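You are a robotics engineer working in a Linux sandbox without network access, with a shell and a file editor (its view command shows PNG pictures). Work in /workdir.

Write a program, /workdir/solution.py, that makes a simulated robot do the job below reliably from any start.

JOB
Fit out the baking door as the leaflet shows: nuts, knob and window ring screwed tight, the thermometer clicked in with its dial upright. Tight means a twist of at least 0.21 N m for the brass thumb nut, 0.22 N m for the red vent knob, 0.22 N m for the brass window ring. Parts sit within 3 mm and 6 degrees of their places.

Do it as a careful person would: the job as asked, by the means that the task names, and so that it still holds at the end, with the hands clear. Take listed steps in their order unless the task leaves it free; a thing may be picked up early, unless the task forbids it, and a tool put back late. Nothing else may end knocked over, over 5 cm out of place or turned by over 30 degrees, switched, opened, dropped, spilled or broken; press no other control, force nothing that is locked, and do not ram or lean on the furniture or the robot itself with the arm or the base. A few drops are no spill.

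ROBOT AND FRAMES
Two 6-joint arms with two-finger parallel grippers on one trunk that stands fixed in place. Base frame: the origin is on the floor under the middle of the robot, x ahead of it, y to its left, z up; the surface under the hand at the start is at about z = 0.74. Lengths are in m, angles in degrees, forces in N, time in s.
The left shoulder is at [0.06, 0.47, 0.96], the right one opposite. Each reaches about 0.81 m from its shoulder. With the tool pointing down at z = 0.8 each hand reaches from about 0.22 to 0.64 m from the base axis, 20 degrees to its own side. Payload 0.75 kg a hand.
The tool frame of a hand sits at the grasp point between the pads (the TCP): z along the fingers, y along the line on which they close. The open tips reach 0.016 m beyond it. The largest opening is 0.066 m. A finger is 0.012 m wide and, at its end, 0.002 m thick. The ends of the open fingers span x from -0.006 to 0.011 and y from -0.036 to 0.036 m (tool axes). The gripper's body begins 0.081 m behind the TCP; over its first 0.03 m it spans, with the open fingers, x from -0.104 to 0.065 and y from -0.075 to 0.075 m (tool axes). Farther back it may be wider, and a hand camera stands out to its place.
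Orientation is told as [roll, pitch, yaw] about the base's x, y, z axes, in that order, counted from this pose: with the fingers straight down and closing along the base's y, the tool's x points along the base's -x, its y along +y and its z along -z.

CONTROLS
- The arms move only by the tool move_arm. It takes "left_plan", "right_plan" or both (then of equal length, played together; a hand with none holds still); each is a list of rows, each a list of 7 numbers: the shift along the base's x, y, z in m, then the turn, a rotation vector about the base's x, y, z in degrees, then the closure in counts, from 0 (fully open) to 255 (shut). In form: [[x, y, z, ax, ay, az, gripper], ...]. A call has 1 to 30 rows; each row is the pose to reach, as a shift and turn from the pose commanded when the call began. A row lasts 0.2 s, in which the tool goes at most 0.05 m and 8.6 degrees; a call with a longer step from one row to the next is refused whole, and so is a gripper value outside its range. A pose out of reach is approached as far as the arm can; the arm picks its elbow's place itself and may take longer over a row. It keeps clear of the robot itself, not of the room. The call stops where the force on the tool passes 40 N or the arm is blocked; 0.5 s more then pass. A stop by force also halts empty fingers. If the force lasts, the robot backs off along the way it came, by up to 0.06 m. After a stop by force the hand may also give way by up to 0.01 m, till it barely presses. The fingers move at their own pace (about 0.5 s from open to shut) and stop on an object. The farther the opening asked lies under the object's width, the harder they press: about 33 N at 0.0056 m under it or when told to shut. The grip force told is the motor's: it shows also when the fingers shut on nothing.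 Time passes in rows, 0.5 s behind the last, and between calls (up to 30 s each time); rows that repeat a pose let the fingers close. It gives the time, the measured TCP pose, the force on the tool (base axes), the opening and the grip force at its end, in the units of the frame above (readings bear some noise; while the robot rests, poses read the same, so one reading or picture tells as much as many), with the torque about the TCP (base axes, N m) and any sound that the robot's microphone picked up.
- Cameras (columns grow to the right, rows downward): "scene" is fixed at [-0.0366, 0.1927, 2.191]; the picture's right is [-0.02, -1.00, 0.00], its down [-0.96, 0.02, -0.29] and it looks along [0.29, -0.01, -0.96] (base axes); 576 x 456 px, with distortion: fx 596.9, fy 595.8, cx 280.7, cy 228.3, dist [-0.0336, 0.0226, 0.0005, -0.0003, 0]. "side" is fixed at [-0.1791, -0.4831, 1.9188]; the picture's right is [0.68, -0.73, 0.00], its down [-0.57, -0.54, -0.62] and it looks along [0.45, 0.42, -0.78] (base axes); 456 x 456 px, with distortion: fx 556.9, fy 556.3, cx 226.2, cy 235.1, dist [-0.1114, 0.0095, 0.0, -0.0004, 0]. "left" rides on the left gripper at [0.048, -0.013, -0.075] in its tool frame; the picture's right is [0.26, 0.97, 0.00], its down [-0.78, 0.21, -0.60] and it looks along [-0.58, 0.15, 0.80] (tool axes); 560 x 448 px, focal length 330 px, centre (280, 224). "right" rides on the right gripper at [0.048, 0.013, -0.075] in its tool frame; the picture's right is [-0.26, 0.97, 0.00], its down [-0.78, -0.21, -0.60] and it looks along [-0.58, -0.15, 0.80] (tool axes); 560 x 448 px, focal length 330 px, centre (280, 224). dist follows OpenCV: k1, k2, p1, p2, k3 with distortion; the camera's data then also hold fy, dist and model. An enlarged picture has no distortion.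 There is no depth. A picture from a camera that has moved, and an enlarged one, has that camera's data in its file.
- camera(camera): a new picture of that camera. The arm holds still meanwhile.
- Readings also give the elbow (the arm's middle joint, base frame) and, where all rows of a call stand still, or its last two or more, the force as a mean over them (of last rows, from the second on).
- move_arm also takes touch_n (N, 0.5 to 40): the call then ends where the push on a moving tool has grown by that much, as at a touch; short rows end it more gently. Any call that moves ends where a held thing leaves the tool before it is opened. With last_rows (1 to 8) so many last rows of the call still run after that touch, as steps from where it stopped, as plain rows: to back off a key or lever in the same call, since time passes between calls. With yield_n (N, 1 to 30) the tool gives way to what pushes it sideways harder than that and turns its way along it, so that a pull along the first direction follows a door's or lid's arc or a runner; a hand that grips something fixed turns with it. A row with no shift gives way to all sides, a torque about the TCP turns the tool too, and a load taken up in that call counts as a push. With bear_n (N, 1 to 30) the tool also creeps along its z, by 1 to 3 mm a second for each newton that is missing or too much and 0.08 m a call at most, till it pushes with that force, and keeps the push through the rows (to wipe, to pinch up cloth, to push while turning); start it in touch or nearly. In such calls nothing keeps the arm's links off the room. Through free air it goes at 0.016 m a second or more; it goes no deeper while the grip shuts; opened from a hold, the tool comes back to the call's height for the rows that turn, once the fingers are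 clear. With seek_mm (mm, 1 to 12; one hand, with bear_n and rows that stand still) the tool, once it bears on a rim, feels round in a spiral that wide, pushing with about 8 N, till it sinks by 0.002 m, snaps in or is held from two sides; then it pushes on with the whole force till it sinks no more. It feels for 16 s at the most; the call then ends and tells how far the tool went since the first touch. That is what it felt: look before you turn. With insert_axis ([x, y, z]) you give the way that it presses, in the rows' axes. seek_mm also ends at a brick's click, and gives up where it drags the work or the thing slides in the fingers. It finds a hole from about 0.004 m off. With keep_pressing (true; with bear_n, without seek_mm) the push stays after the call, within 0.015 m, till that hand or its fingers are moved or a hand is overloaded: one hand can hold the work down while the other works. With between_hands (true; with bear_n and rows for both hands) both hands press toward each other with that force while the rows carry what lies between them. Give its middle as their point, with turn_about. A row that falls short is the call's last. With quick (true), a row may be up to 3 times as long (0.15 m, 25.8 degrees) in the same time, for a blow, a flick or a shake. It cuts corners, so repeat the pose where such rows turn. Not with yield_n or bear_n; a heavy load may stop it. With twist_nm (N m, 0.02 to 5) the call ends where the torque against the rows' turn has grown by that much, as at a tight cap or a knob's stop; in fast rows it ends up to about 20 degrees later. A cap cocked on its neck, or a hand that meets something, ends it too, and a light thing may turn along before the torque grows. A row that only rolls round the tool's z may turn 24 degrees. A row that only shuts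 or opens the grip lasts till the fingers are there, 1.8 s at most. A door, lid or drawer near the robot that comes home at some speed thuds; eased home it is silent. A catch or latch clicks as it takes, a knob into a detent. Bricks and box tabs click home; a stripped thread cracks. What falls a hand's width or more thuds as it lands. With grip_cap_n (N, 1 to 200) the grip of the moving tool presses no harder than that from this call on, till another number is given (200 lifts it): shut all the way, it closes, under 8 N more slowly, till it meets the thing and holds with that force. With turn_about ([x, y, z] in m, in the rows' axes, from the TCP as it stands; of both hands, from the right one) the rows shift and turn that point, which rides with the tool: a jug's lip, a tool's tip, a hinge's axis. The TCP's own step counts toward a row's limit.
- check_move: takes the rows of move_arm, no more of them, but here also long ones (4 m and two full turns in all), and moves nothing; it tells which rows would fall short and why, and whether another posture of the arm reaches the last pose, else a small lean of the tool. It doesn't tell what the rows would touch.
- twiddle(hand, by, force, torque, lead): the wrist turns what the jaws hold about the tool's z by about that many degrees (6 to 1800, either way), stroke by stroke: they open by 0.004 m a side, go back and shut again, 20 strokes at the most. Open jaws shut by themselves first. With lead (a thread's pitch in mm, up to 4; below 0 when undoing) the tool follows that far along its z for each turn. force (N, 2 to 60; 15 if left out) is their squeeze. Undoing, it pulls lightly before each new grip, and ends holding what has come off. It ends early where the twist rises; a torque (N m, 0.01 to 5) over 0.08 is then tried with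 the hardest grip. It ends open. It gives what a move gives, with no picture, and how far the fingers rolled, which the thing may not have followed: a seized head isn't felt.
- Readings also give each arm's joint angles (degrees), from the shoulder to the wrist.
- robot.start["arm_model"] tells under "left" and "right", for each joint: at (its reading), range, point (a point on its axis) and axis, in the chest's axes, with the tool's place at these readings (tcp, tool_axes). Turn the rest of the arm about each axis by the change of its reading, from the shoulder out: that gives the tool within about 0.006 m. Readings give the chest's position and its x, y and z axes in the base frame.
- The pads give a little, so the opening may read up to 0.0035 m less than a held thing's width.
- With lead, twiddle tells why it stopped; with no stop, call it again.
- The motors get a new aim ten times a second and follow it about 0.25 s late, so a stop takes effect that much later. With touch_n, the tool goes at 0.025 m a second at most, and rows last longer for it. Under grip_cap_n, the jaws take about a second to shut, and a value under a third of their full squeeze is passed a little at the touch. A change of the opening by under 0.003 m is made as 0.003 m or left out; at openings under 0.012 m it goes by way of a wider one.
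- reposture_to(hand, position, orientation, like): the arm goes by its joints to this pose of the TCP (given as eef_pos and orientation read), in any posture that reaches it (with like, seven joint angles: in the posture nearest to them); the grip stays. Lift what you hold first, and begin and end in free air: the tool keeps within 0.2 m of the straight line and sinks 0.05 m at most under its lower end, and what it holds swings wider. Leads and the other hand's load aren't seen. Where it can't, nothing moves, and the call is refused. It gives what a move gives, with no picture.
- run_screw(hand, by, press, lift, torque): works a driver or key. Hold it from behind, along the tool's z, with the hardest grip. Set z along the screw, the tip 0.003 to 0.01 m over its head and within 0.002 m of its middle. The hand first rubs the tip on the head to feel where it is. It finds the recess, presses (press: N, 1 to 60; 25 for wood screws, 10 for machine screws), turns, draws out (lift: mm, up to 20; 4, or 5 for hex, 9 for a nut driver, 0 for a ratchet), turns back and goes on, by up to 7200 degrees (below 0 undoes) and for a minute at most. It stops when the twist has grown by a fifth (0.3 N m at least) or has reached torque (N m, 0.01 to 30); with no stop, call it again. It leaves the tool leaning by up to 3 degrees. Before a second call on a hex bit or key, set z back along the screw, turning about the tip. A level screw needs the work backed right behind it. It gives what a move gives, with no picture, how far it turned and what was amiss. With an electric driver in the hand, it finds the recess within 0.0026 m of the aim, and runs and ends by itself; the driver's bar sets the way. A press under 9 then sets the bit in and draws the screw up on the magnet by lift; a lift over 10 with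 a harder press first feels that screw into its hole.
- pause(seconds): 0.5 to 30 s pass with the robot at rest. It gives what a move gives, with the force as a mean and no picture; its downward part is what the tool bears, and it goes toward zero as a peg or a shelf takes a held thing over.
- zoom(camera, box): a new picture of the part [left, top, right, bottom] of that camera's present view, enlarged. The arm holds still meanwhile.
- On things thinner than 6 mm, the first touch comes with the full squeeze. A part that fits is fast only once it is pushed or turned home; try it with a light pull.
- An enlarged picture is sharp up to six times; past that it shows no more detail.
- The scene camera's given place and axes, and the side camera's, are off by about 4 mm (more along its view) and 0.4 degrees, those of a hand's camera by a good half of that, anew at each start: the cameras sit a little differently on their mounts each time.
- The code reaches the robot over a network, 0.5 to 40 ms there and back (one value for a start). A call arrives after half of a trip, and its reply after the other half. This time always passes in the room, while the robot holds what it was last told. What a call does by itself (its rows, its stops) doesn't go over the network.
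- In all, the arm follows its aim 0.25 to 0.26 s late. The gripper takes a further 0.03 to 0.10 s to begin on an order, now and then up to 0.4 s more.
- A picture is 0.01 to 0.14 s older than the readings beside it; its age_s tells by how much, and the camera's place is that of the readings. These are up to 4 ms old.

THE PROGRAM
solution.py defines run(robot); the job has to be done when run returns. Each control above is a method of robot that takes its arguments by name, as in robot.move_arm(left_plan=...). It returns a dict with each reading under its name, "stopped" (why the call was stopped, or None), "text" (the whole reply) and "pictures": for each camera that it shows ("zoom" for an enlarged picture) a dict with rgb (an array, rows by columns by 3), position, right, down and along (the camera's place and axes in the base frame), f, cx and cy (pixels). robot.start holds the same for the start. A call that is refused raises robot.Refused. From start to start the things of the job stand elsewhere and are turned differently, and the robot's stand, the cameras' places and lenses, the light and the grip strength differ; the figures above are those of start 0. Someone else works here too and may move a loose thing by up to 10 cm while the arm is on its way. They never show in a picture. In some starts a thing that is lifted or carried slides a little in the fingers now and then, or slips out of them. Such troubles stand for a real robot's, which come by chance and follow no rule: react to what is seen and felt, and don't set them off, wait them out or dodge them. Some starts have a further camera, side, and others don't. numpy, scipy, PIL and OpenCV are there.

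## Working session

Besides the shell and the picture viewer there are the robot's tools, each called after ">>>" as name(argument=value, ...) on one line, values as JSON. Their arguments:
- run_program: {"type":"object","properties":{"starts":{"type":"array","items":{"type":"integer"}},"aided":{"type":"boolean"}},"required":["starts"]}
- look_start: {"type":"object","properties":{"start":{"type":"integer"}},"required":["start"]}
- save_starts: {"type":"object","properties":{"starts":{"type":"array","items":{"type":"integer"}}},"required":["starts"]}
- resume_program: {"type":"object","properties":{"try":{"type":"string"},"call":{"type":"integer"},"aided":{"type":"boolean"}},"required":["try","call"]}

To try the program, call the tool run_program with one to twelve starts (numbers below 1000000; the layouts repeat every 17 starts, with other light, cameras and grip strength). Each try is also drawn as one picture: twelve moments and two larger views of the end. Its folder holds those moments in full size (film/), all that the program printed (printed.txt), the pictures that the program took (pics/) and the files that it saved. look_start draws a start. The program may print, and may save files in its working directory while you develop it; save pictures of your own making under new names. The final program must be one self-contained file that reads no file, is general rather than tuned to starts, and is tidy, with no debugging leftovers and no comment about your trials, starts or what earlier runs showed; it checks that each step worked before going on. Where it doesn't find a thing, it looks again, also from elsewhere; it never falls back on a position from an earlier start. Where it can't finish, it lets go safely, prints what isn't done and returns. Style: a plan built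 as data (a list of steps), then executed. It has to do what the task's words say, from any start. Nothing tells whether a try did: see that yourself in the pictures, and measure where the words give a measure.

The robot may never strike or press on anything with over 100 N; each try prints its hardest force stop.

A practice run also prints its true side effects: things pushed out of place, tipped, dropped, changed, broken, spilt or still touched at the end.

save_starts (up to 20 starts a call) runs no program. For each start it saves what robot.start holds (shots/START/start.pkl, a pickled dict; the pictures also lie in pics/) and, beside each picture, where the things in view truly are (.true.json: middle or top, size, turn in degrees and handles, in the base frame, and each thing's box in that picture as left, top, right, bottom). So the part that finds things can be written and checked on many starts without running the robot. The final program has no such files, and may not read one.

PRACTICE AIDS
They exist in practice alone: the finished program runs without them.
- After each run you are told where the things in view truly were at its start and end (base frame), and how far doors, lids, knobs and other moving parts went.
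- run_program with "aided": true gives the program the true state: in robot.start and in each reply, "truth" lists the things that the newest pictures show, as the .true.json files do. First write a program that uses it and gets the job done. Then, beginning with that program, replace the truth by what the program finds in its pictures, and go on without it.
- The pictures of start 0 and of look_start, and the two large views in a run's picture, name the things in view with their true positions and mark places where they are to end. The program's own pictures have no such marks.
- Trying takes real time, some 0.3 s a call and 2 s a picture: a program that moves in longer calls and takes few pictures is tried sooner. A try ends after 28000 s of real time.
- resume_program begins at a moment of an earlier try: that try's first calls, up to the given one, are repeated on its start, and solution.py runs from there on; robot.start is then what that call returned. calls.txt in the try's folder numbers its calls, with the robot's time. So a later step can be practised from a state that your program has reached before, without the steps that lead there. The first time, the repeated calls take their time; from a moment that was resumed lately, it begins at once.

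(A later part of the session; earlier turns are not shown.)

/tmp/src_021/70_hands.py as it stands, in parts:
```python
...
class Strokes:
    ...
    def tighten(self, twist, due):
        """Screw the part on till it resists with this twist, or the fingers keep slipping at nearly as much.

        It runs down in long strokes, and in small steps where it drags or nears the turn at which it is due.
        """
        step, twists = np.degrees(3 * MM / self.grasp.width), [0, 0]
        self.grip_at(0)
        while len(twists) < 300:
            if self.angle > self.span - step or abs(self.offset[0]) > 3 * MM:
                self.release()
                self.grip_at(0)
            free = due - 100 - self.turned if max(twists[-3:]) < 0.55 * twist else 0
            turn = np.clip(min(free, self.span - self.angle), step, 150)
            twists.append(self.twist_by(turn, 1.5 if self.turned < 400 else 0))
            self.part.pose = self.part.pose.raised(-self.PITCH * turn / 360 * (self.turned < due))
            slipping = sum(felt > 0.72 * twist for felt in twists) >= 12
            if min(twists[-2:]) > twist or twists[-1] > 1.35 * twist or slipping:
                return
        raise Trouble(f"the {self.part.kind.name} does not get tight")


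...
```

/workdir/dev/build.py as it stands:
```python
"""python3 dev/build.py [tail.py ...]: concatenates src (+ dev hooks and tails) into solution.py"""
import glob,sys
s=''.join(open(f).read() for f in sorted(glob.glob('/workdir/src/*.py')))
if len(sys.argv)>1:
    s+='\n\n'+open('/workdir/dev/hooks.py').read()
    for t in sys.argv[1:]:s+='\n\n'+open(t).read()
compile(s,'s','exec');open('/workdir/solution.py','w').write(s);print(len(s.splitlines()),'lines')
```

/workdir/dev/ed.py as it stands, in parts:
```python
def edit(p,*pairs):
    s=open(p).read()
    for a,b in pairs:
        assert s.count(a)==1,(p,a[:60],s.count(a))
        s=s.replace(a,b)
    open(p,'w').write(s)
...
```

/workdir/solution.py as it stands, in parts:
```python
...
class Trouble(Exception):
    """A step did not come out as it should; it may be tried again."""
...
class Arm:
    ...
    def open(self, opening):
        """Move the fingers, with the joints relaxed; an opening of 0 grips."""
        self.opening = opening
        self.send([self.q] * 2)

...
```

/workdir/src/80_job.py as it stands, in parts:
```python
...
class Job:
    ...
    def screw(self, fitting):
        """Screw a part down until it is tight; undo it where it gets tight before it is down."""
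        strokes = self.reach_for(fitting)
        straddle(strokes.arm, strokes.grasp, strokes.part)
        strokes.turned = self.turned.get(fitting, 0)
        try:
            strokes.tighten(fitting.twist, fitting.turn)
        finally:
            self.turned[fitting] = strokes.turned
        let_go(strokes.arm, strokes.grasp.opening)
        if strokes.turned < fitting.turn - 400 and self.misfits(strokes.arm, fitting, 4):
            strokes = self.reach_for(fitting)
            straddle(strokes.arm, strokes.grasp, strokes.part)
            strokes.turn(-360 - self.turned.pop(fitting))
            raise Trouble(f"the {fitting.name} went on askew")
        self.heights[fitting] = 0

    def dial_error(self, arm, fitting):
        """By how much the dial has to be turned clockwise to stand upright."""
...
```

View /tmp/a.png

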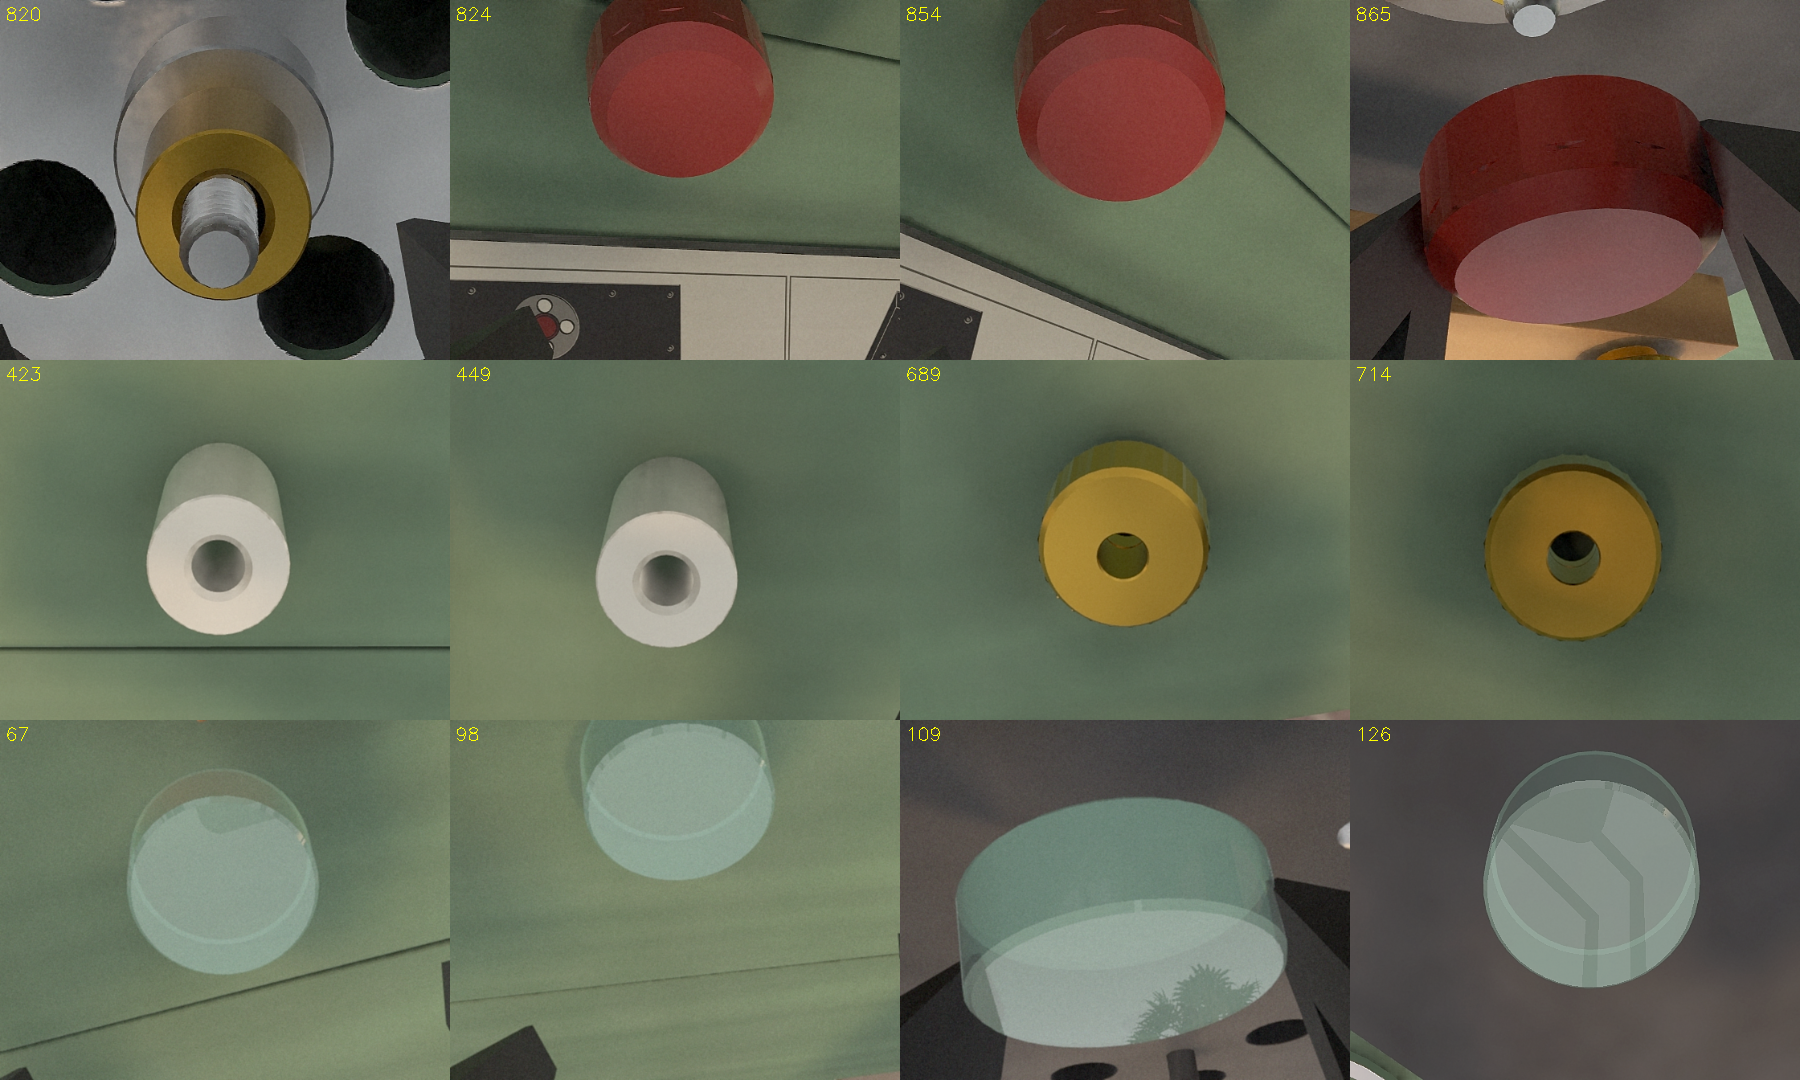

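```bash
cd /workdir && export OMP_NUM_THREADS=1 && cp -r src /tmp/src_022 && python3 - <<'E'
exec(open('/workdir/dev/ed.py').read())
edit('src/70_hands.py',
('''        It runs down in long strokes, and in small steps where it drags or nears the turn at which it is due.
''','''        It runs down in long strokes, and in small steps where it drags or nears the turn at which it is due.
        Gives the twist reached.
'''),
('''or slipping:
                return
''','''or slipping:
                return max(twists[-3:])
'''))
edit('src/80_job.py',
('''            strokes.tighten(fitting.twist, fitting.turn)
''','''            twist = strokes.tighten(fitting.twist, fitting.turn)
'''),
('''            raise Trouble(f"the {fitting.name} went on askew")
        self.heights[fitting] = 0
''','''            raise Trouble(f"the {fitting.name} went on askew")
        self.heights[fitting] = 0
        print(f"The {fitting.name} is tight at {twist:.2f} N m.")
'''))
E
python3 dev/build.py; python3 -m py_compile solution.py; awk 'length>120' solution.py; diff /tmp/solution_022.py solution.py; cp solution.py /tmp/solution_023.py; python3 -c "print([(s,s%17) for s in (3016,3020,3021,3024,3025,4023,4026,4027,4028,4013,5015,5011)])"
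```

```text
2098 lines
1581a1582
>         Gives the twist reached.
1595c1596
<                 return
---
>                 return max(twists[-3:])
1935c1936
<             strokes.tighten(fitting.twist, fitting.turn)
---
>             twist = strokes.tighten(fitting.twist, fitting.turn)
1944a1946
>         print(f"The {fitting.name} is tight at {twist:.2f} N m.")
[(3016, 7), (3020, 11), (3021, 12), (3024, 15), (3025, 16), (4023, 11), (4026, 14), (4027, 15), (4028, 16), (4013, 1), (5015, 0), (5011, 13)]
```

>>> run_program(starts=[3016,3020,3021,3024,3025,4013,4023,4026,4027,4028,5011,5015])

```text
start 3016: the program ran to its end; ended at 1437 s after 868 calls; force stops 0; side effects: none; picture: runs/023_start3016/film.png
truly, at the start (base frame, m): long ceramic spacer middle [0.247, 0.277, 0.758], turned 31.0 degrees; long ceramic spacer middle [0.393, 0.249, 0.758], turned -92.0 degrees; wooden handle bar middle [0.602, 0.335, 0.751], turned 168.0 degrees; steel vent disc middle [0.6, -0.323, 0.749], turned -100.0 degrees; short brass collar middle [0.23, -0.478, 0.748], turned -135.0 degrees; round sight glass middle [0.471, -0.308, 0.746], turned -123.0 degrees; stepped ceramic bush middle [0.62, -0.142, 0.754], turned 80.0 degrees; brass thumb nut middle [0.297, 0.239, 0.748], turned -164.0 degrees; brass thumb nut middle [0.544, 0.412, 0.748], turned -24.0 degrees; red vent knob middle [0.463, -0.469, 0.75], turned 68.0 degrees; brass window ring middle [0.375, -0.265, 0.752], turned 172.0 degrees; oven thermometer middle [0.382, 0.319, 0.767], turned 96.0 degrees; baking door middle [0.395, -0.01, 0.791], turned -90.0 degrees
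truly, at the end (base frame, m): long ceramic spacer middle [0.38, -0.086, 0.79], turned 135.0 degrees; long ceramic spacer middle [0.38, 0.065, 0.79], turned -107.0 degrees; wooden handle bar middle [0.381, -0.011, 0.819], turned 90.0 degrees; steel vent disc middle [0.294, -0.011, 0.781], turned 0.0 degrees; short brass collar middle [0.294, -0.011, 0.798], turned 74.0 degrees; round sight glass middle [0.474, -0.076, 0.79], turned -92.0 degrees; stepped ceramic bush middle [0.475, 0.055, 0.774], turned 90.0 degrees; brass thumb nut middle [0.38, -0.085, 0.838], turned 36.0 degrees; brass thumb nut middle [0.38, 0.065, 0.838], turned -94.0 degrees; red vent knob middle [0.295, -0.01, 0.816], turned 120.0 degrees; brass window ring middle [0.475, -0.075, 0.789], turned -180.0 degrees; oven thermometer middle [0.475, 0.055, 0.777], turned -90.0 degrees; red sealing ring middle [0.35, -1.08, 0.755], turned -90.0 degrees
The window ring is tight at 0.61 N m.
The left thumb nut is tight at 0.49 N m.
The right thumb nut is tight at 0.38 N m.
fit collar: the right arm stopped in row 6 (right hand): the held thing left the tool; the commanded pose is now the measured one
The vent knob is tight at 0.44 N m.
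The door is fitted out.

start 3020: the program ran to its end; ended at 1810 s after 1062 calls; force stops 0; side effects: none; picture: runs/023_start3020/film.png
truly, at the start (base frame, m): long ceramic spacer middle [0.59, 0.315, 0.758], turned 167.0 degrees; long ceramic spacer middle [0.39, 0.555, 0.758], turned -75.0 degrees; wooden handle bar middle [0.652, 0.467, 0.751], turned -44.0 degrees; steel vent disc middle [0.499, -0.379, 0.749], turned 4.0 degrees; short brass collar middle [0.332, -0.236, 0.748], turned -123.0 degrees; round sight glass middle [0.444, -0.151, 0.746], turned -131.0 degrees; stepped ceramic bush middle [0.661, -0.16, 0.754], turned 170.0 degrees; brass thumb nut middle [0.521, 0.381, 0.748], turned -132.0 degrees; brass thumb nut middle [0.397, 0.38, 0.748], turned 59.0 degrees; red vent knob middle [0.553, -0.165, 0.75], turned -2.0 degrees; brass window ring middle [0.615, -0.405, 0.752], turned -112.0 degrees; oven thermometer middle [0.46, 0.485, 0.778], turned -90.0 degrees; baking door middle [0.495, 0.09, 0.791], turned -90.0 degrees
truly, at the end (base frame, m): long ceramic spacer middle [0.48, 0.014, 0.79], turned 136.0 degrees; long ceramic spacer middle [0.48, 0.165, 0.79], turned -120.0 degrees; wooden handle bar middle [0.48, 0.09, 0.819], turned -90.0 degrees; steel vent disc middle [0.395, 0.09, 0.781], turned 90.0 degrees; short brass collar middle [0.394, 0.09, 0.798], turned -17.0 degrees; round sight glass middle [0.574, 0.025, 0.79], turned -120.0 degrees; stepped ceramic bush middle [0.575, 0.154, 0.774], turned 150.0 degrees; brass thumb nut middle [0.479, 0.014, 0.838], turned 168.0 degrees; brass thumb nut middle [0.48, 0.164, 0.838], turned 34.0 degrees; red vent knob middle [0.395, 0.09, 0.816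], turned 17.0 degrees; brass window ring middle [0.574, 0.024, 0.789], turned -155.0 degrees; oven thermometer middle [0.575, 0.154, 0.777], turned -89.0 degrees
The window ring is tight at 0.61 N m.
The left thumb nut is tight at 0.37 N m.
The right thumb nut is tight at 0.38 N m.
The vent knob is tight at 0.48 N m.
The door is fitted out.

start 3021: the program ran to its end; ended at 1668 s after 1008 calls; force stops 0; side effects: none; picture: runs/023_start3021/film.png
truly, at the start (base frame, m): long ceramic spacer middle [0.524, 0.333, 0.758], turned 46.0 degrees; long ceramic spacer middle [0.287, 0.603, 0.758], turned 157.0 degrees; wooden handle bar middle [0.466, 0.419, 0.751], turned 93.0 degrees; steel vent disc middle [0.296, -0.225, 0.749], turned -79.0 degrees; short brass collar middle [0.573, -0.159, 0.748], turned -29.0 degrees; round sight glass middle [0.249, -0.358, 0.746], turned -89.0 degrees; stepped ceramic bush middle [0.41, -0.37, 0.754], turned 56.0 degrees; brass thumb nut middle [0.351, 0.322, 0.748], turned 66.0 degrees; brass thumb nut middle [0.255, 0.312, 0.748], turned 88.0 degrees; red vent knob middle [0.467, -0.269, 0.75], turned 175.0 degrees; brass window ring middle [0.657, -0.092, 0.752], turned -59.0 degrees; oven thermometer middle [0.395, 0.511, 0.756], turned -48.0 degrees; baking door middle [0.395, 0.09, 0.791], turned -90.0 degrees
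truly, at the end (base frame, m): long ceramic spacer middle [0.38, 0.165, 0.79], turned 16.0 degrees; long ceramic spacer middle [0.38, 0.014, 0.79], turned 83.0 degrees; wooden handle bar middle [0.381, 0.09, 0.819], turned 90.0 degrees; steel vent disc middle [0.296, 0.09, 0.781], turned -180.0 degrees; short brass collar middle [0.295, 0.09, 0.798], turned 16.0 degrees; round sight glass middle [0.475, 0.024, 0.79], turned -149.0 degrees; stepped ceramic bush middle [0.475, 0.155, 0.774], turned 134.0 degrees; brass thumb nut middle [0.38, 0.165, 0.838], turned 53.0 degrees; brass thumb nut middle [0.38, 0.015, 0.838], turned 25.0 degrees; red vent knob middle [0.295, 0.09, 0.816], turned -164.0 degrees; brass window ring middle [0.475, 0.025, 0.789], turned -23.0 degrees; oven thermometer middle [0.475, 0.155, 0.777], turned -91.0 degrees
The window ring is tight at 0.53 N m.
The left thumb nut is tight at 0.41 N m.
The right thumb nut is tight at 0.46 N m.
The vent knob is tight at 0.45 N m.
The door is fitted out.

start 3024: the program ran to its end; ended at 1596 s after 952 calls; force stops 0; side effects: none; picture: runs/023_start3024/film.png
truly, at the start (base frame, m): long ceramic spacer middle [0.292, 0.308, 0.758], turned -17.0 degrees; long ceramic spacer middle [0.453, 0.266, 0.758], turned -146.0 degrees; wooden handle bar middle [0.491, 0.48, 0.751], turned -61.0 degrees; steel vent disc middle [0.35, -0.228, 0.749], turned 146.0 degrees; short brass collar middle [0.448, -0.308, 0.748], turned 147.0 degrees; round sight glass middle [0.49, -0.36, 0.746], turned 177.0 degrees; stepped ceramic bush middle [0.365, -0.335, 0.754], turned -154.0 degrees; brass thumb nut middle [0.523, 0.284, 0.748], turned -63.0 degrees; brass thumb nut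 middle [0.625, 0.428, 0.748], turned -152.0 degrees; red vent knob middle [0.661, -0.301, 0.75], turned 112.0 degrees; brass window ring middle [0.503, -0.229, 0.752], turned 15.0 degrees; oven thermometer middle [0.323, 0.528, 0.767], turned 132.0 degrees; baking door middle [0.445, 0.04, 0.791], turned -90.0 degrees
truly, at the end (base frame, m): long ceramic spacer middle [0.43, 0.114, 0.79], turned -17.0 degrees; long ceramic spacer middle [0.43, -0.036, 0.79], turned -146.0 degrees; wooden handle bar middle [0.43, 0.04, 0.819], turned -91.0 degrees; steel vent disc middle [0.345, 0.04, 0.781], turned -180.0 degrees; short brass collar middle [0.345, 0.04, 0.798], turned 177.0 degrees; round sight glass middle [0.524, -0.026, 0.79], turned -170.0 degrees; stepped ceramic bush middle [0.525, 0.104, 0.774], turned -123.0 degrees; brass thumb nut middle [0.43, 0.115, 0.838], turned -92.0 degrees; brass thumb nut middle [0.43, -0.035, 0.838], turned 108.0 degrees; red vent knob middle [0.345, 0.04, 0.816], turned 147.0 degrees; brass window ring middle [0.525, -0.026, 0.789], turned 23.0 degrees; oven thermometer middle [0.525, 0.104, 0.777], turned -90.0 degrees; red sealing ring middle [0.4, -1.03, 0.755], turned -90.0 degrees
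The window ring is tight at 0.58 N m.
The left thumb nut is tight at 0.48 N m.
The right thumb nut is tight at 0.47 N m.
The vent knob is tight at 0.51 N m.
The door is fitted out.

start 3025: the program ran to its end; ended at 1631 s after 950 calls; force stops 0; side effects: none; picture: runs/023_start3025/film.png
truly, at the start (base frame, m): long ceramic spacer middle [0.37, 0.57, 0.758], turned -92.0 degrees; long ceramic spacer middle [0.468, 0.443, 0.758], turned 4.0 degrees; wooden handle bar middle [0.593, 0.426, 0.751], turned -82.0 degrees; steel vent disc middle [0.314, -0.18, 0.749], turned 23.0 degrees; short brass collar middle [0.249, -0.312, 0.748], turned 14.0 degrees; round sight glass middle [0.424, -0.169, 0.746], turned -158.0 degrees; stepped ceramic bush middle [0.454, -0.236, 0.754], turned 75.0 degrees; brass thumb nut middle [0.46, 0.37, 0.748], turned -39.0 degrees; brass thumb nut middle [0.388, 0.344, 0.748], turned 56.0 degrees; red vent knob middle [0.616, -0.237, 0.75], turned -154.0 degrees; brass window ring middle [0.415, -0.356, 0.752], turned -125.0 degrees; oven thermometer middle [0.364, 0.413, 0.767], turned -9.0 degrees; baking door middle [0.395, 0.09, 0.791], turned -90.0 degrees; leaflet middle [0.751, 0.179, 0.873], turned -93.0 degrees
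truly, at the end (base frame, m): long ceramic spacer middle [0.38, 0.165, 0.79], turned -151.0 degrees; long ceramic spacer middle [0.38, 0.015, 0.79], turned -55.0 degrees; wooden handle bar middle [0.38, 0.09, 0.819], turned -90.0 degrees; steel vent disc middle [0.296, 0.09, 0.781], turned 90.0 degrees; short brass collar middle [0.295, 0.091, 0.798], turned -76.0 degrees; round sight glass middle [0.474, 0.024, 0.79], turned -90.0 degrees; brass thumb nut middle [0.38, 0.165, 0.838], turned -102.0 degrees; brass thumb nut middle [0.38, 0.015, 0.838], turned -1.0 degrees; red vent knob middle [0.295, 0.09, 0.816], turned -118.0 degrees; brass window ring middle [0.475, 0.025, 0.789], turned 61.0 degrees; oven thermometer middle [0.475, 0.155, 0.777], turned -90.0 degrees
The window ring is tight at 0.46 N m.
fit thermometer: the left arm stopped in row 6 (left hand): the held thing left the tool; the commanded pose is now the measured one
The left thumb nut is tight at 0.38 N m.
The right thumb nut is tight at 0.51 N m.
fit vent disc: the right arm stopped in row 7 (right hand): the held thing left the tool; the commanded pose is now the measured one
The vent knob is tight at 0.39 N m.
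The door is fitted out.

start 4013: the program ran to its end; ended at 1512 s after 893 calls; force stops 1, the hardest at 43 N; side effects: none; picture: runs/023_start4013/film.png
truly, at the start (base frame, m): long ceramic spacer middle [0.606, 0.132, 0.758], turned 67.0 degrees; long ceramic spacer middle [0.261, 0.433, 0.758], turned -8.0 degrees; wooden handle bar middle [0.293, 0.626, 0.751], turned 88.0 degrees; steel vent disc middle [0.333, -0.091, 0.749], turned 98.0 degrees; short brass collar middle [0.238, -0.078, 0.748], turned -43.0 degrees; round sight glass middle [0.602, -0.035, 0.746], turned -69.0 degrees; stepped ceramic bush middle [0.503, -0.067, 0.754], turned 64.0 degrees; brass thumb nut middle [0.344, 0.45, 0.748], turned -171.0 degrees; brass thumb nut middle [0.395, 0.522, 0.748], turned 132.0 degrees; red vent knob middle [0.337, -0.295, 0.75], turned -106.0 degrees; brass window ring middle [0.426, -0.19, 0.752], turned 7.0 degrees; oven thermometer middle [0.41, 0.666, 0.767], turned 82.0 degrees; baking door middle [0.395, 0.19, 0.791], turned -90.0 degrees
truly, at the end (base frame, m): long ceramic spacer middle [0.38, 0.115, 0.79], turned 51.0 degrees; long ceramic spacer middle [0.38, 0.265, 0.79], turned -23.0 degrees; wooden handle bar middle [0.381, 0.19, 0.819], turned 90.0 degrees; steel vent disc middle [0.295, 0.19, 0.781], turned -180.0 degrees; short brass collar middle [0.295, 0.19, 0.798], turned 91.0 degrees; round sight glass middle [0.475, 0.125, 0.79], turned -46.0 degrees; stepped ceramic bush middle [0.475, 0.256, 0.774], turned 108.0 degrees; brass thumb nut middle [0.38, 0.265, 0.838], turned 148.0 degrees; brass thumb nut middle [0.38, 0.115, 0.838], turned 88.0 degrees; red vent knob middle [0.295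, 0.191, 0.816], turned 35.0 degrees; brass window ring middle [0.475, 0.125, 0.789], turned 75.0 degrees; oven thermometer middle [0.475, 0.255, 0.777], turned -89.0 degrees; red sealing ring middle [0.35, -0.88, 0.755], turned -90.0 degrees
The window ring is tight at 0.49 N m.
fit handle bar: the left arm stopped in row 5 (left hand): the force on the tool passed its limit at 43 N (the readings are from after the stop); the commanded pose is now the measured one
The left thumb nut is tight at 0.38 N m.
The right thumb nut is tight at 0.45 N m.
The vent knob is tight at 0.48 N m.
The door is fitted out.

start 4023: the program ran to its end; ended at 1831 s after 1103 calls; force stops 0; side effects: none; picture: runs/023_start4023/film.png
truly, at the start (base frame, m): long ceramic spacer middle [0.59, 0.315, 0.758], turned 167.0 degrees; long ceramic spacer middle [0.39, 0.555, 0.758], turned -75.0 degrees; wooden handle bar middle [0.652, 0.467, 0.751], turned -44.0 degrees; steel vent disc middle [0.499, -0.379, 0.749], turned 4.0 degrees; short brass collar middle [0.332, -0.236, 0.748], turned -123.0 degrees; round sight glass middle [0.444, -0.151, 0.746], turned -131.0 degrees; stepped ceramic bush middle [0.661, -0.16, 0.754], turned 170.0 degrees; brass thumb nut middle [0.521, 0.381, 0.748], turned -132.0 degrees; brass thumb nut middle [0.397, 0.38, 0.748], turned 59.0 degrees; red vent knob middle [0.553, -0.165, 0.75], turned -2.0 degrees; brass window ring middle [0.615, -0.405, 0.752], turned -112.0 degrees; oven thermometer middle [0.46, 0.485, 0.778], turned -90.0 degrees; baking door middle [0.495, 0.09, 0.791], turned -90.0 degrees
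truly, at the end (base frame, m): long ceramic spacer middle [0.481, 0.015, 0.79], turned 137.0 degrees; long ceramic spacer middle [0.481, 0.164, 0.79], turned -120.0 degrees; wooden handle bar middle [0.481, 0.091, 0.819], turned -90.0 degrees; steel vent disc middle [0.395, 0.09, 0.781], turned 1.0 degrees; short brass collar middle [0.395, 0.09, 0.798], turned -18.0 degrees; round sight glass middle [0.575, 0.025, 0.79], turned -180.0 degrees; stepped ceramic bush middle [0.575, 0.155, 0.774], turned 151.0 degrees; brass thumb nut middle [0.481, 0.015, 0.838], turned 97.0 degrees; brass thumb nut middle [0.48, 0.165, 0.838], turned 18.0 degrees; red vent knob middle [0.395, 0.09, 0.816], turned 1.0 degrees; brass window ring middle [0.576, 0.025, 0.789], turned -155.0 degrees; oven thermometer middle [0.575, 0.155, 0.777], turned -89.0 degrees
The window ring is tight at 0.65 N m.
The left thumb nut is tight at 0.45 N m.
fit right thumb nut: the left arm stopped in row 6 (left hand): the held thing left the tool; the commanded pose is now the measured one
The right thumb nut is tight at 0.50 N m.
The vent knob is tight at 0.47 N m.
The door is fitted out.

start 4026: the program ran to its end; ended at 1639 s after 923 calls; force stops 0; side effects: none; picture: runs/023_start4026/film.png
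truly, at the start (base frame, m): long ceramic spacer middle [0.278, 0.382, 0.758], turned 81.0 degrees; long ceramic spacer middle [0.423, 0.642, 0.758], turned -66.0 degrees; wooden handle bar middle [0.583, 0.405, 0.751], turned -11.0 degrees; steel vent disc middle [0.349, -0.122, 0.749], turned -83.0 degrees; short brass collar middle [0.482, -0.092, 0.748], turned 63.0 degrees; round sight glass middle [0.626, -0.248, 0.746], turned 134.0 degrees; stepped ceramic bush middle [0.46, -0.349, 0.754], turned -40.0 degrees; brass thumb nut middle [0.401, 0.372, 0.748], turned -158.0 degrees; brass thumb nut middle [0.419, 0.44, 0.748], turned -164.0 degrees; red vent knob middle [0.471, -0.217, 0.75], turned 116.0 degrees; brass window ring middle [0.588, -0.105, 0.752], turned -79.0 degrees; oven thermometer middle [0.34, 0.45, 0.767], turned 99.0 degrees; baking door middle [0.445, 0.14, 0.791], turned -90.0 degrees
truly, at the end (base frame, m): long ceramic spacer middle [0.43, 0.065, 0.79], turned 52.0 degrees; long ceramic spacer middle [0.43, 0.215, 0.79], turned -127.0 degrees; wooden handle bar middle [0.429, 0.14, 0.819], turned -90.0 degrees; steel vent disc middle [0.344, 0.14, 0.781], turned 0.0 degrees; short brass collar middle [0.345, 0.14, 0.798], turned 47.0 degrees; round sight glass middle [0.525, 0.075, 0.79], turned -179.0 degrees; stepped ceramic bush middle [0.524, 0.205, 0.774], turned 31.0 degrees; brass thumb nut middle [0.43, 0.065, 0.838], turned -171.0 degrees; brass thumb nut middle [0.43, 0.215, 0.838], turned 156.0 degrees; red vent knob middle [0.345, 0.14, 0.816], turned 62.0 degrees; brass window ring middle [0.525, 0.075, 0.789], turned -40.0 degrees; oven thermometer middle [0.525, 0.205, 0.777], turned -89.0 degrees; red sealing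 ring middle [0.4, -0.93, 0.755], turned -90.0 degrees
The window ring is tight at 0.49 N m.
The left thumb nut is tight at 0.36 N m.
The right thumb nut is tight at 0.46 N m.
The vent knob is tight at 0.47 N m.
The door is fitted out.

start 4027: the program ran to its end; ended at 1973 s after 1078 calls; force stops 0; side effects: none; picture: runs/023_start4027/film.png
truly, at the start (base frame, m): long ceramic spacer middle [0.292, 0.308, 0.758], turned -17.0 degrees; long ceramic spacer middle [0.453, 0.266, 0.758], turned -146.0 degrees; wooden handle bar middle [0.491, 0.48, 0.751], turned -61.0 degrees; steel vent disc middle [0.35, -0.228, 0.749], turned 146.0 degrees; short brass collar middle [0.448, -0.308, 0.748], turned 147.0 degrees; round sight glass middle [0.49, -0.36, 0.746], turned 177.0 degrees; stepped ceramic bush middle [0.365, -0.335, 0.754], turned -154.0 degrees; brass thumb nut middle [0.523, 0.284, 0.748], turned -63.0 degrees; brass thumb nut middle [0.625, 0.428, 0.748], turned -152.0 degrees; red vent knob middle [0.661, -0.301, 0.75], turned 112.0 degrees; brass window ring middle [0.503, -0.229, 0.752], turned 15.0 degrees; oven thermometer middle [0.323, 0.528, 0.767], turned 132.0 degrees; baking door middle [0.445, 0.04, 0.791], turned -90.0 degrees; leaflet middle [0.772, 0.123, 0.873], turned -86.0 degrees
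truly, at the end (base frame, m): long ceramic spacer middle [0.431, 0.115, 0.79], turned -17.0 degrees; long ceramic spacer middle [0.431, -0.035, 0.79], turned -143.0 degrees; wooden handle bar middle [0.431, 0.04, 0.819], turned -90.0 degrees; steel vent disc middle [0.345, 0.04, 0.781], turned 179.0 degrees; short brass collar middle [0.346, 0.04, 0.798], turned 171.0 degrees; round sight glass middle [0.525, -0.025, 0.79], turned -166.0 degrees; stepped ceramic bush middle [0.525, 0.105, 0.774], turned -141.0 degrees; brass thumb nut middle [0.43, -0.035, 0.838], turned -121.0 degrees; brass thumb nut middle [0.43, 0.115, 0.838], turned 166.0 degrees; red vent knob middle [0.345, 0.04, 0.816], turned 149.0 degrees; brass window ring middle [0.525, -0.025, 0.789], turned 6.0 degrees; oven thermometer middle [0.525, 0.105, 0.777], turned -89.0 degrees; red sealing ring middle [0.4, -1.03, 0.755], turned -90.0 degrees
The window ring is tight at 0.57 N m.
fit thermometer: the left arm stopped in row 7 (left hand): the held thing left the tool; the commanded pose is now the measured one
fit thermometer: the fingers did not get round the thermometer
The left thumb nut is tight at 0.43 N m.
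The right thumb nut is tight at 0.49 N m.
The vent knob is tight at 0.44 N m.
The door is fitted out.

start 4028: the program ran to its end; ended at 1776 s after 1118 calls; force stops 0; side effects: door knob on the floor; picture: runs/023_start4028/film.png
truly, at the start (base frame, m): long ceramic spacer middle [0.37, 0.57, 0.758], turned -92.0 degrees; long ceramic spacer middle [0.468, 0.443, 0.758], turned 4.0 degrees; wooden handle bar middle [0.593, 0.426, 0.751], turned -82.0 degrees; steel vent disc middle [0.314, -0.18, 0.749], turned 23.0 degrees; short brass collar middle [0.249, -0.312, 0.748], turned 14.0 degrees; round sight glass middle [0.424, -0.169, 0.746], turned -158.0 degrees; stepped ceramic bush middle [0.454, -0.236, 0.754], turned 75.0 degrees; brass thumb nut middle [0.46, 0.37, 0.748], turned -39.0 degrees; brass thumb nut middle [0.388, 0.344, 0.748], turned 56.0 degrees; red vent knob middle [0.616, -0.237, 0.75], turned -154.0 degrees; brass window ring middle [0.415, -0.356, 0.752], turned -125.0 degrees; oven thermometer middle [0.364, 0.413, 0.767], turned -9.0 degrees; baking door middle [0.395, 0.09, 0.791], turned -90.0 degrees; leaflet middle [0.751, 0.179, 0.873], turned -93.0 degrees
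truly, at the end (base frame, m): long ceramic spacer middle [0.379, 0.165, 0.79], turned -151.0 degrees; long ceramic spacer middle [0.38, 0.015, 0.79], turned -51.0 degrees; wooden handle bar middle [0.379, 0.09, 0.819], turned -90.0 degrees; steel vent disc middle [0.294, 0.09, 0.781], turned 90.0 degrees; short brass collar middle [0.294, 0.09, 0.798], turned -92.0 degrees; round sight glass middle [0.475, 0.025, 0.79], turned -90.0 degrees; stepped ceramic bush middle [0.474, 0.155, 0.774], turned 134.0 degrees; brass thumb nut middle [0.379, 0.165, 0.838], turned -72.0 degrees; brass thumb nut middle [0.379, 0.015, 0.838], turned -1.0 degrees; red vent knob middle [-1.657, -3.396, 0.01], turned 40.0 degrees; brass window ring middle [0.474, 0.025, 0.789], turned 63.0 degrees; oven thermometer middle [0.474, 0.155, 0.777], turned -89.0 degrees; red sealing ring middle [0.35, -0.98, 0.755], turned -90.0 degrees
The window ring is tight at 0.58 N m.
The left thumb nut is tight at 0.46 N m.
The right thumb nut is tight at 0.49 N m.
screw vent knob: the fingers did not close on the vent knob
screw vent knob: the fingers did not close on the vent knob
screw vent knob: the fingers did not close on the vent knob
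screw vent knob: the fingers did not close on the vent knob
screw vent knob: the fingers did not close on the vent knob
screw vent knob: the fingers did not close on the vent knob
Not done: screw vent knob

start 5011: the program ran to its end; ended at 1583 s after 976 calls; force stops 0; side effects: none; picture: runs/023_start5011/film.png
truly, at the start (base frame, m): long ceramic spacer middle [0.294, 0.43, 0.758], turned 176.0 degrees; long ceramic spacer middle [0.542, 0.3, 0.758], turned -168.0 degrees; wooden handle bar middle [0.484, 0.374, 0.751], turned -94.0 degrees; steel vent disc middle [0.627, -0.297, 0.749], turned -3.0 degrees; short brass collar middle [0.425, -0.332, 0.748], turned 17.0 degrees; round sight glass middle [0.599, -0.139, 0.746], turned -116.0 degrees; stepped ceramic bush middle [0.314, -0.421, 0.754], turned 139.0 degrees; brass thumb nut middle [0.391, 0.307, 0.748], turned 132.0 degrees; brass thumb nut middle [0.649, 0.272, 0.748], turned -84.0 degrees; red vent knob middle [0.472, -0.443, 0.75], turned 119.0 degrees; brass window ring middle [0.348, -0.263, 0.752], turned 108.0 degrees; oven thermometer middle [0.281, 0.308, 0.767], turned 7.0 degrees; baking door middle [0.395, -0.01, 0.791], turned -90.0 degrees; leaflet middle [0.748, -0.003, 0.873], turned -90.0 degrees
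truly, at the end (base frame, m): long ceramic spacer middle [0.38, -0.086, 0.79], turned -6.0 degrees; long ceramic spacer middle [0.381, 0.064, 0.79], turned 161.0 degrees; wooden handle bar middle [0.379, -0.01, 0.819], turned -90.0 degrees; steel vent disc middle [0.295, -0.01, 0.781], turned 1.0 degrees; round sight glass middle [0.475, -0.075, 0.79], turned -54.0 degrees; stepped ceramic bush middle [0.475, 0.055, 0.774], turned 151.0 degrees; brass thumb nut middle [0.38, 0.065, 0.838], turned 105.0 degrees; brass thumb nut middle [0.38, -0.085, 0.838], turned -144.0 degrees; red vent knob middle [0.295, -0.01, 0.816], turned 161.0 degrees; brass window ring middle [0.475, -0.075, 0.789], turned 61.0 degrees; oven thermometer middle [0.475, 0.055, 0.777], turned -90.0 degrees; red sealing ring middle [0.35, -1.08, 0.755], turned -90.0 degrees
fit window ring: the right arm stopped in row 5 (right hand): the held thing left the tool; the commanded pose is now the measured one
The window ring is tight at 0.54 N m.
The left thumb nut is tight at 0.44 N m.
The right thumb nut is tight at 0.47 N m.
The vent knob is tight at 0.43 N m.
The door is fitted out.

start 5015: the program ran to its end; ended at 1456 s after 880 calls; force stops 0; side effects: none; picture: runs/023_start5015/film.png
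truly, at the start (base frame, m): long ceramic spacer middle [0.608, 0.334, 0.758], turned 108.0 degrees; long ceramic spacer middle [0.339, 0.422, 0.758], turned -89.0 degrees; wooden handle bar middle [0.468, 0.562, 0.751], turned -90.0 degrees; steel vent disc middle [0.297, -0.085, 0.749], turned -71.0 degrees; short brass collar middle [0.409, -0.129, 0.748], turned -66.0 degrees; round sight glass middle [0.608, 0.2, 0.746], turned 107.0 degrees; stepped ceramic bush middle [0.367, -0.202, 0.754], turned -124.0 degrees; brass thumb nut middle [0.274, 0.436, 0.748], turned 132.0 degrees; brass thumb nut middle [0.563, 0.534, 0.748], turned 62.0 degrees; red vent knob middle [0.586, -0.221, 0.75], turned 122.0 degrees; brass window ring middle [0.438, -0.053, 0.752], turned 103.0 degrees; oven thermometer middle [0.332, 0.56, 0.756], turned 158.0 degrees; baking door middle [0.395, 0.19, 0.791], turned -90.0 degrees
truly, at the end (base frame, m): long ceramic spacer middle [0.381, 0.115, 0.79], turned 109.0 degrees; long ceramic spacer middle [0.381, 0.265, 0.79], turned -106.0 degrees; wooden handle bar middle [0.38, 0.19, 0.819], turned 90.0 degrees; steel vent disc middle [0.295, 0.19, 0.781], turned 90.0 degrees; short brass collar middle [0.295, 0.191, 0.798], turned 66.0 degrees; round sight glass middle [0.475, 0.126, 0.79], turned 89.0 degrees; stepped ceramic bush middle [0.475, 0.255, 0.774], turned -75.0 degrees; brass thumb nut middle [0.38, 0.115, 0.838], turned 41.0 degrees; brass thumb nut middle [0.38, 0.265, 0.838], turned 22.0 degrees; red vent knob middle [0.295, 0.19, 0.816], turned 84.0 degrees; brass window ring middle [0.475, 0.125, 0.789], turned 127.0 degrees; oven thermometer middle [0.475, 0.255, 0.777], turned -90.0 degrees; red sealing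 ring middle [0.35, -0.88, 0.755], turned -90.0 degrees
fit sight glass: the fingers did not close on the sight glass
The window ring is tight at 0.47 N m.
The left thumb nut is tight at 0.53 N m.
The right thumb nut is tight at 0.46 N m.
The vent knob is tight at 0.45 N m.
The door is fitted out.
```

```bash
cd /workdir; cat > /tmp/cl.py <<'E'
import glob,re,os,sys
r='/workdir/runs/'+sys.argv[1];lo,hi=int(sys.argv[2]),int(sys.argv[3])
calls=[l.split() for l in open(r+'/calls.txt')]
fs=sorted(int(os.path.basename(f).split('_')[0]) for f in glob.glob(r+'/pics/*.png') if not os.path.basename(f).startswith('000'))
it=iter(fs);out=[];last=0
for c in calls:
    t=float(c[1]);k=c[3]
    s={'move_arm':'m%.1f'%(t-last),'reposture_to':'R'}.get(k) or '[%s%d c%s t%.0f]'%(k[0],next(it,-1),c[0],t)
    last=t
    if lo<=int(c[0])<=hi:out.append(s)
print(' '.join(out))
E
python3 /tmp/cl.py 023_start4028 760 960; ls runs/023_start4028/film
```

```text
[z815 c760 t1301] m2.3 m6.5 m2.5 m1.5 [z820 c765 t1314] m2.0 m1.9 m1.9 m1.9 m1.9 m1.9 m1.3 m0.8 m0.9 m1.9 m6.5 m1.7 m0.9 [z834 c779 t1340] [c835 c780 t1340] m0.9 m1.9 m1.9 m1.9 m1.9 m1.9 m2.0 m0.9 m0.9 m0.9 m1.3 m0.9 m0.9 m0.9 m0.9 m1.7 [c852 c797 t1362] [z853 c798 t1362] m1.4 m3.3 m1.6 [z858 c802 t1368] m1.1 m1.9 m1.9 m1.5 m1.0 m1.9 m3.3 m1.1 [z867 c811 t1382] [c868 c812 t1382] m1.0 m1.9 m1.9 m1.9 m1.9 m1.9 m1.9 m0.9 m0.9 m0.9 m0.9 m1.8 [c881 c825 t1400] [z882 c826 t1400] m1.7 [c884 c828 t1401] [z885 c829 t1401] m4.6 [c887 c831 t1406] [z888 c832 t1406] m4.6 [c890 c834 t1411] [z891 c835 t1411] m6.4 m2.5 [z894 c838 t1420] [z895 c839 t1420] [z896 c840 t1420] [z897 c841 t1420] [z898 c842 t1420] [z899 c843 t1420] [z900 c844 t1420] [z901 c845 t1420] m7.8 m1.5 m0.9 [c905 c849 t1430] [z906 c850 t1431] m1.0 m1.9 m1.5 m0.7 m1.0 m0.9 m1.7 R m0.8 m1.2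 R m6.6 m1.1 [z921 c864 t1451] [z922 c865 t1451] [z923 c866 t1451] [z924 c867 t1451] [z925 c868 t1451] [z926 c869 t1451] [z927 c870 t1451] [z928 c871 t1451] m5.1 [c930 c873 t1456] [z931 c874 t1456] m1.4 [c933 c876 t1458] [z934 c877 t1458] m4.6 [c936 c879 t1463] [z937 c880 t1463] m6.7 m2.1 [c940 c883 t1472] [z941 c884 t1472] m6.6 m3.5 [z944 c887 t1483] [z945 c888 t1483] [z946 c889 t1483] [z947 c890 t1483] [z948 c891 t1483] [z949 c892 t1483] [z950 c893 t1483] [z951 c894 t1483] m7.7 m1.5 [c954 c897 t1492] [z955 c898 t1492] m1.3 m1.9 m1.6 m0.7 m0.9 m0.9 m1.7 R m0.9 m1.2 R m6.5 m1.1 m1.4 [z970 c913 t1514] [z971 c914 t1514] [z972 c915 t1514] [z973 c916 t1514] [z974 c917 t1514] [z975 c918 t1514] [z976 c919 t1514] [z977 c920 t1514] m5.1 [c980 c922 t1519] [z981 c923 t1520] m1.4 [c983 c925 t1521] [z984 c926 t1522] m4.5 [c986 c928 t1526] [z987 c929 t1527] m6.7 m2.1 [c990 c932 t1535] [z991 c933 t1536] m6.5 m3.6 [z994 c936 t1546] [z995 c937 t1546] [z996 c938 t1546] [z997 c939 t1546] [z998 c940 t1546] [z999 c941 t1546] [z1000 c942 t1546] [z1001 c943 t1546] m8.1 m1.5 m0.9 [c1005 c947 t1557] [z1006 c948 t1557] m1.0 m1.9 m1.9 m1.9 m1.9 m1.5 m0.9 m2.3 m1.7 R m0.9 m1.1
00_0s.png
01_48s.png
02_117s.png
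03_183s.png
04_257s.png
05_415s.png
06_585s.png
07_893s.png
08_1055s.png
09_1234s.png
10_1519s.png
11_1776s.png
```

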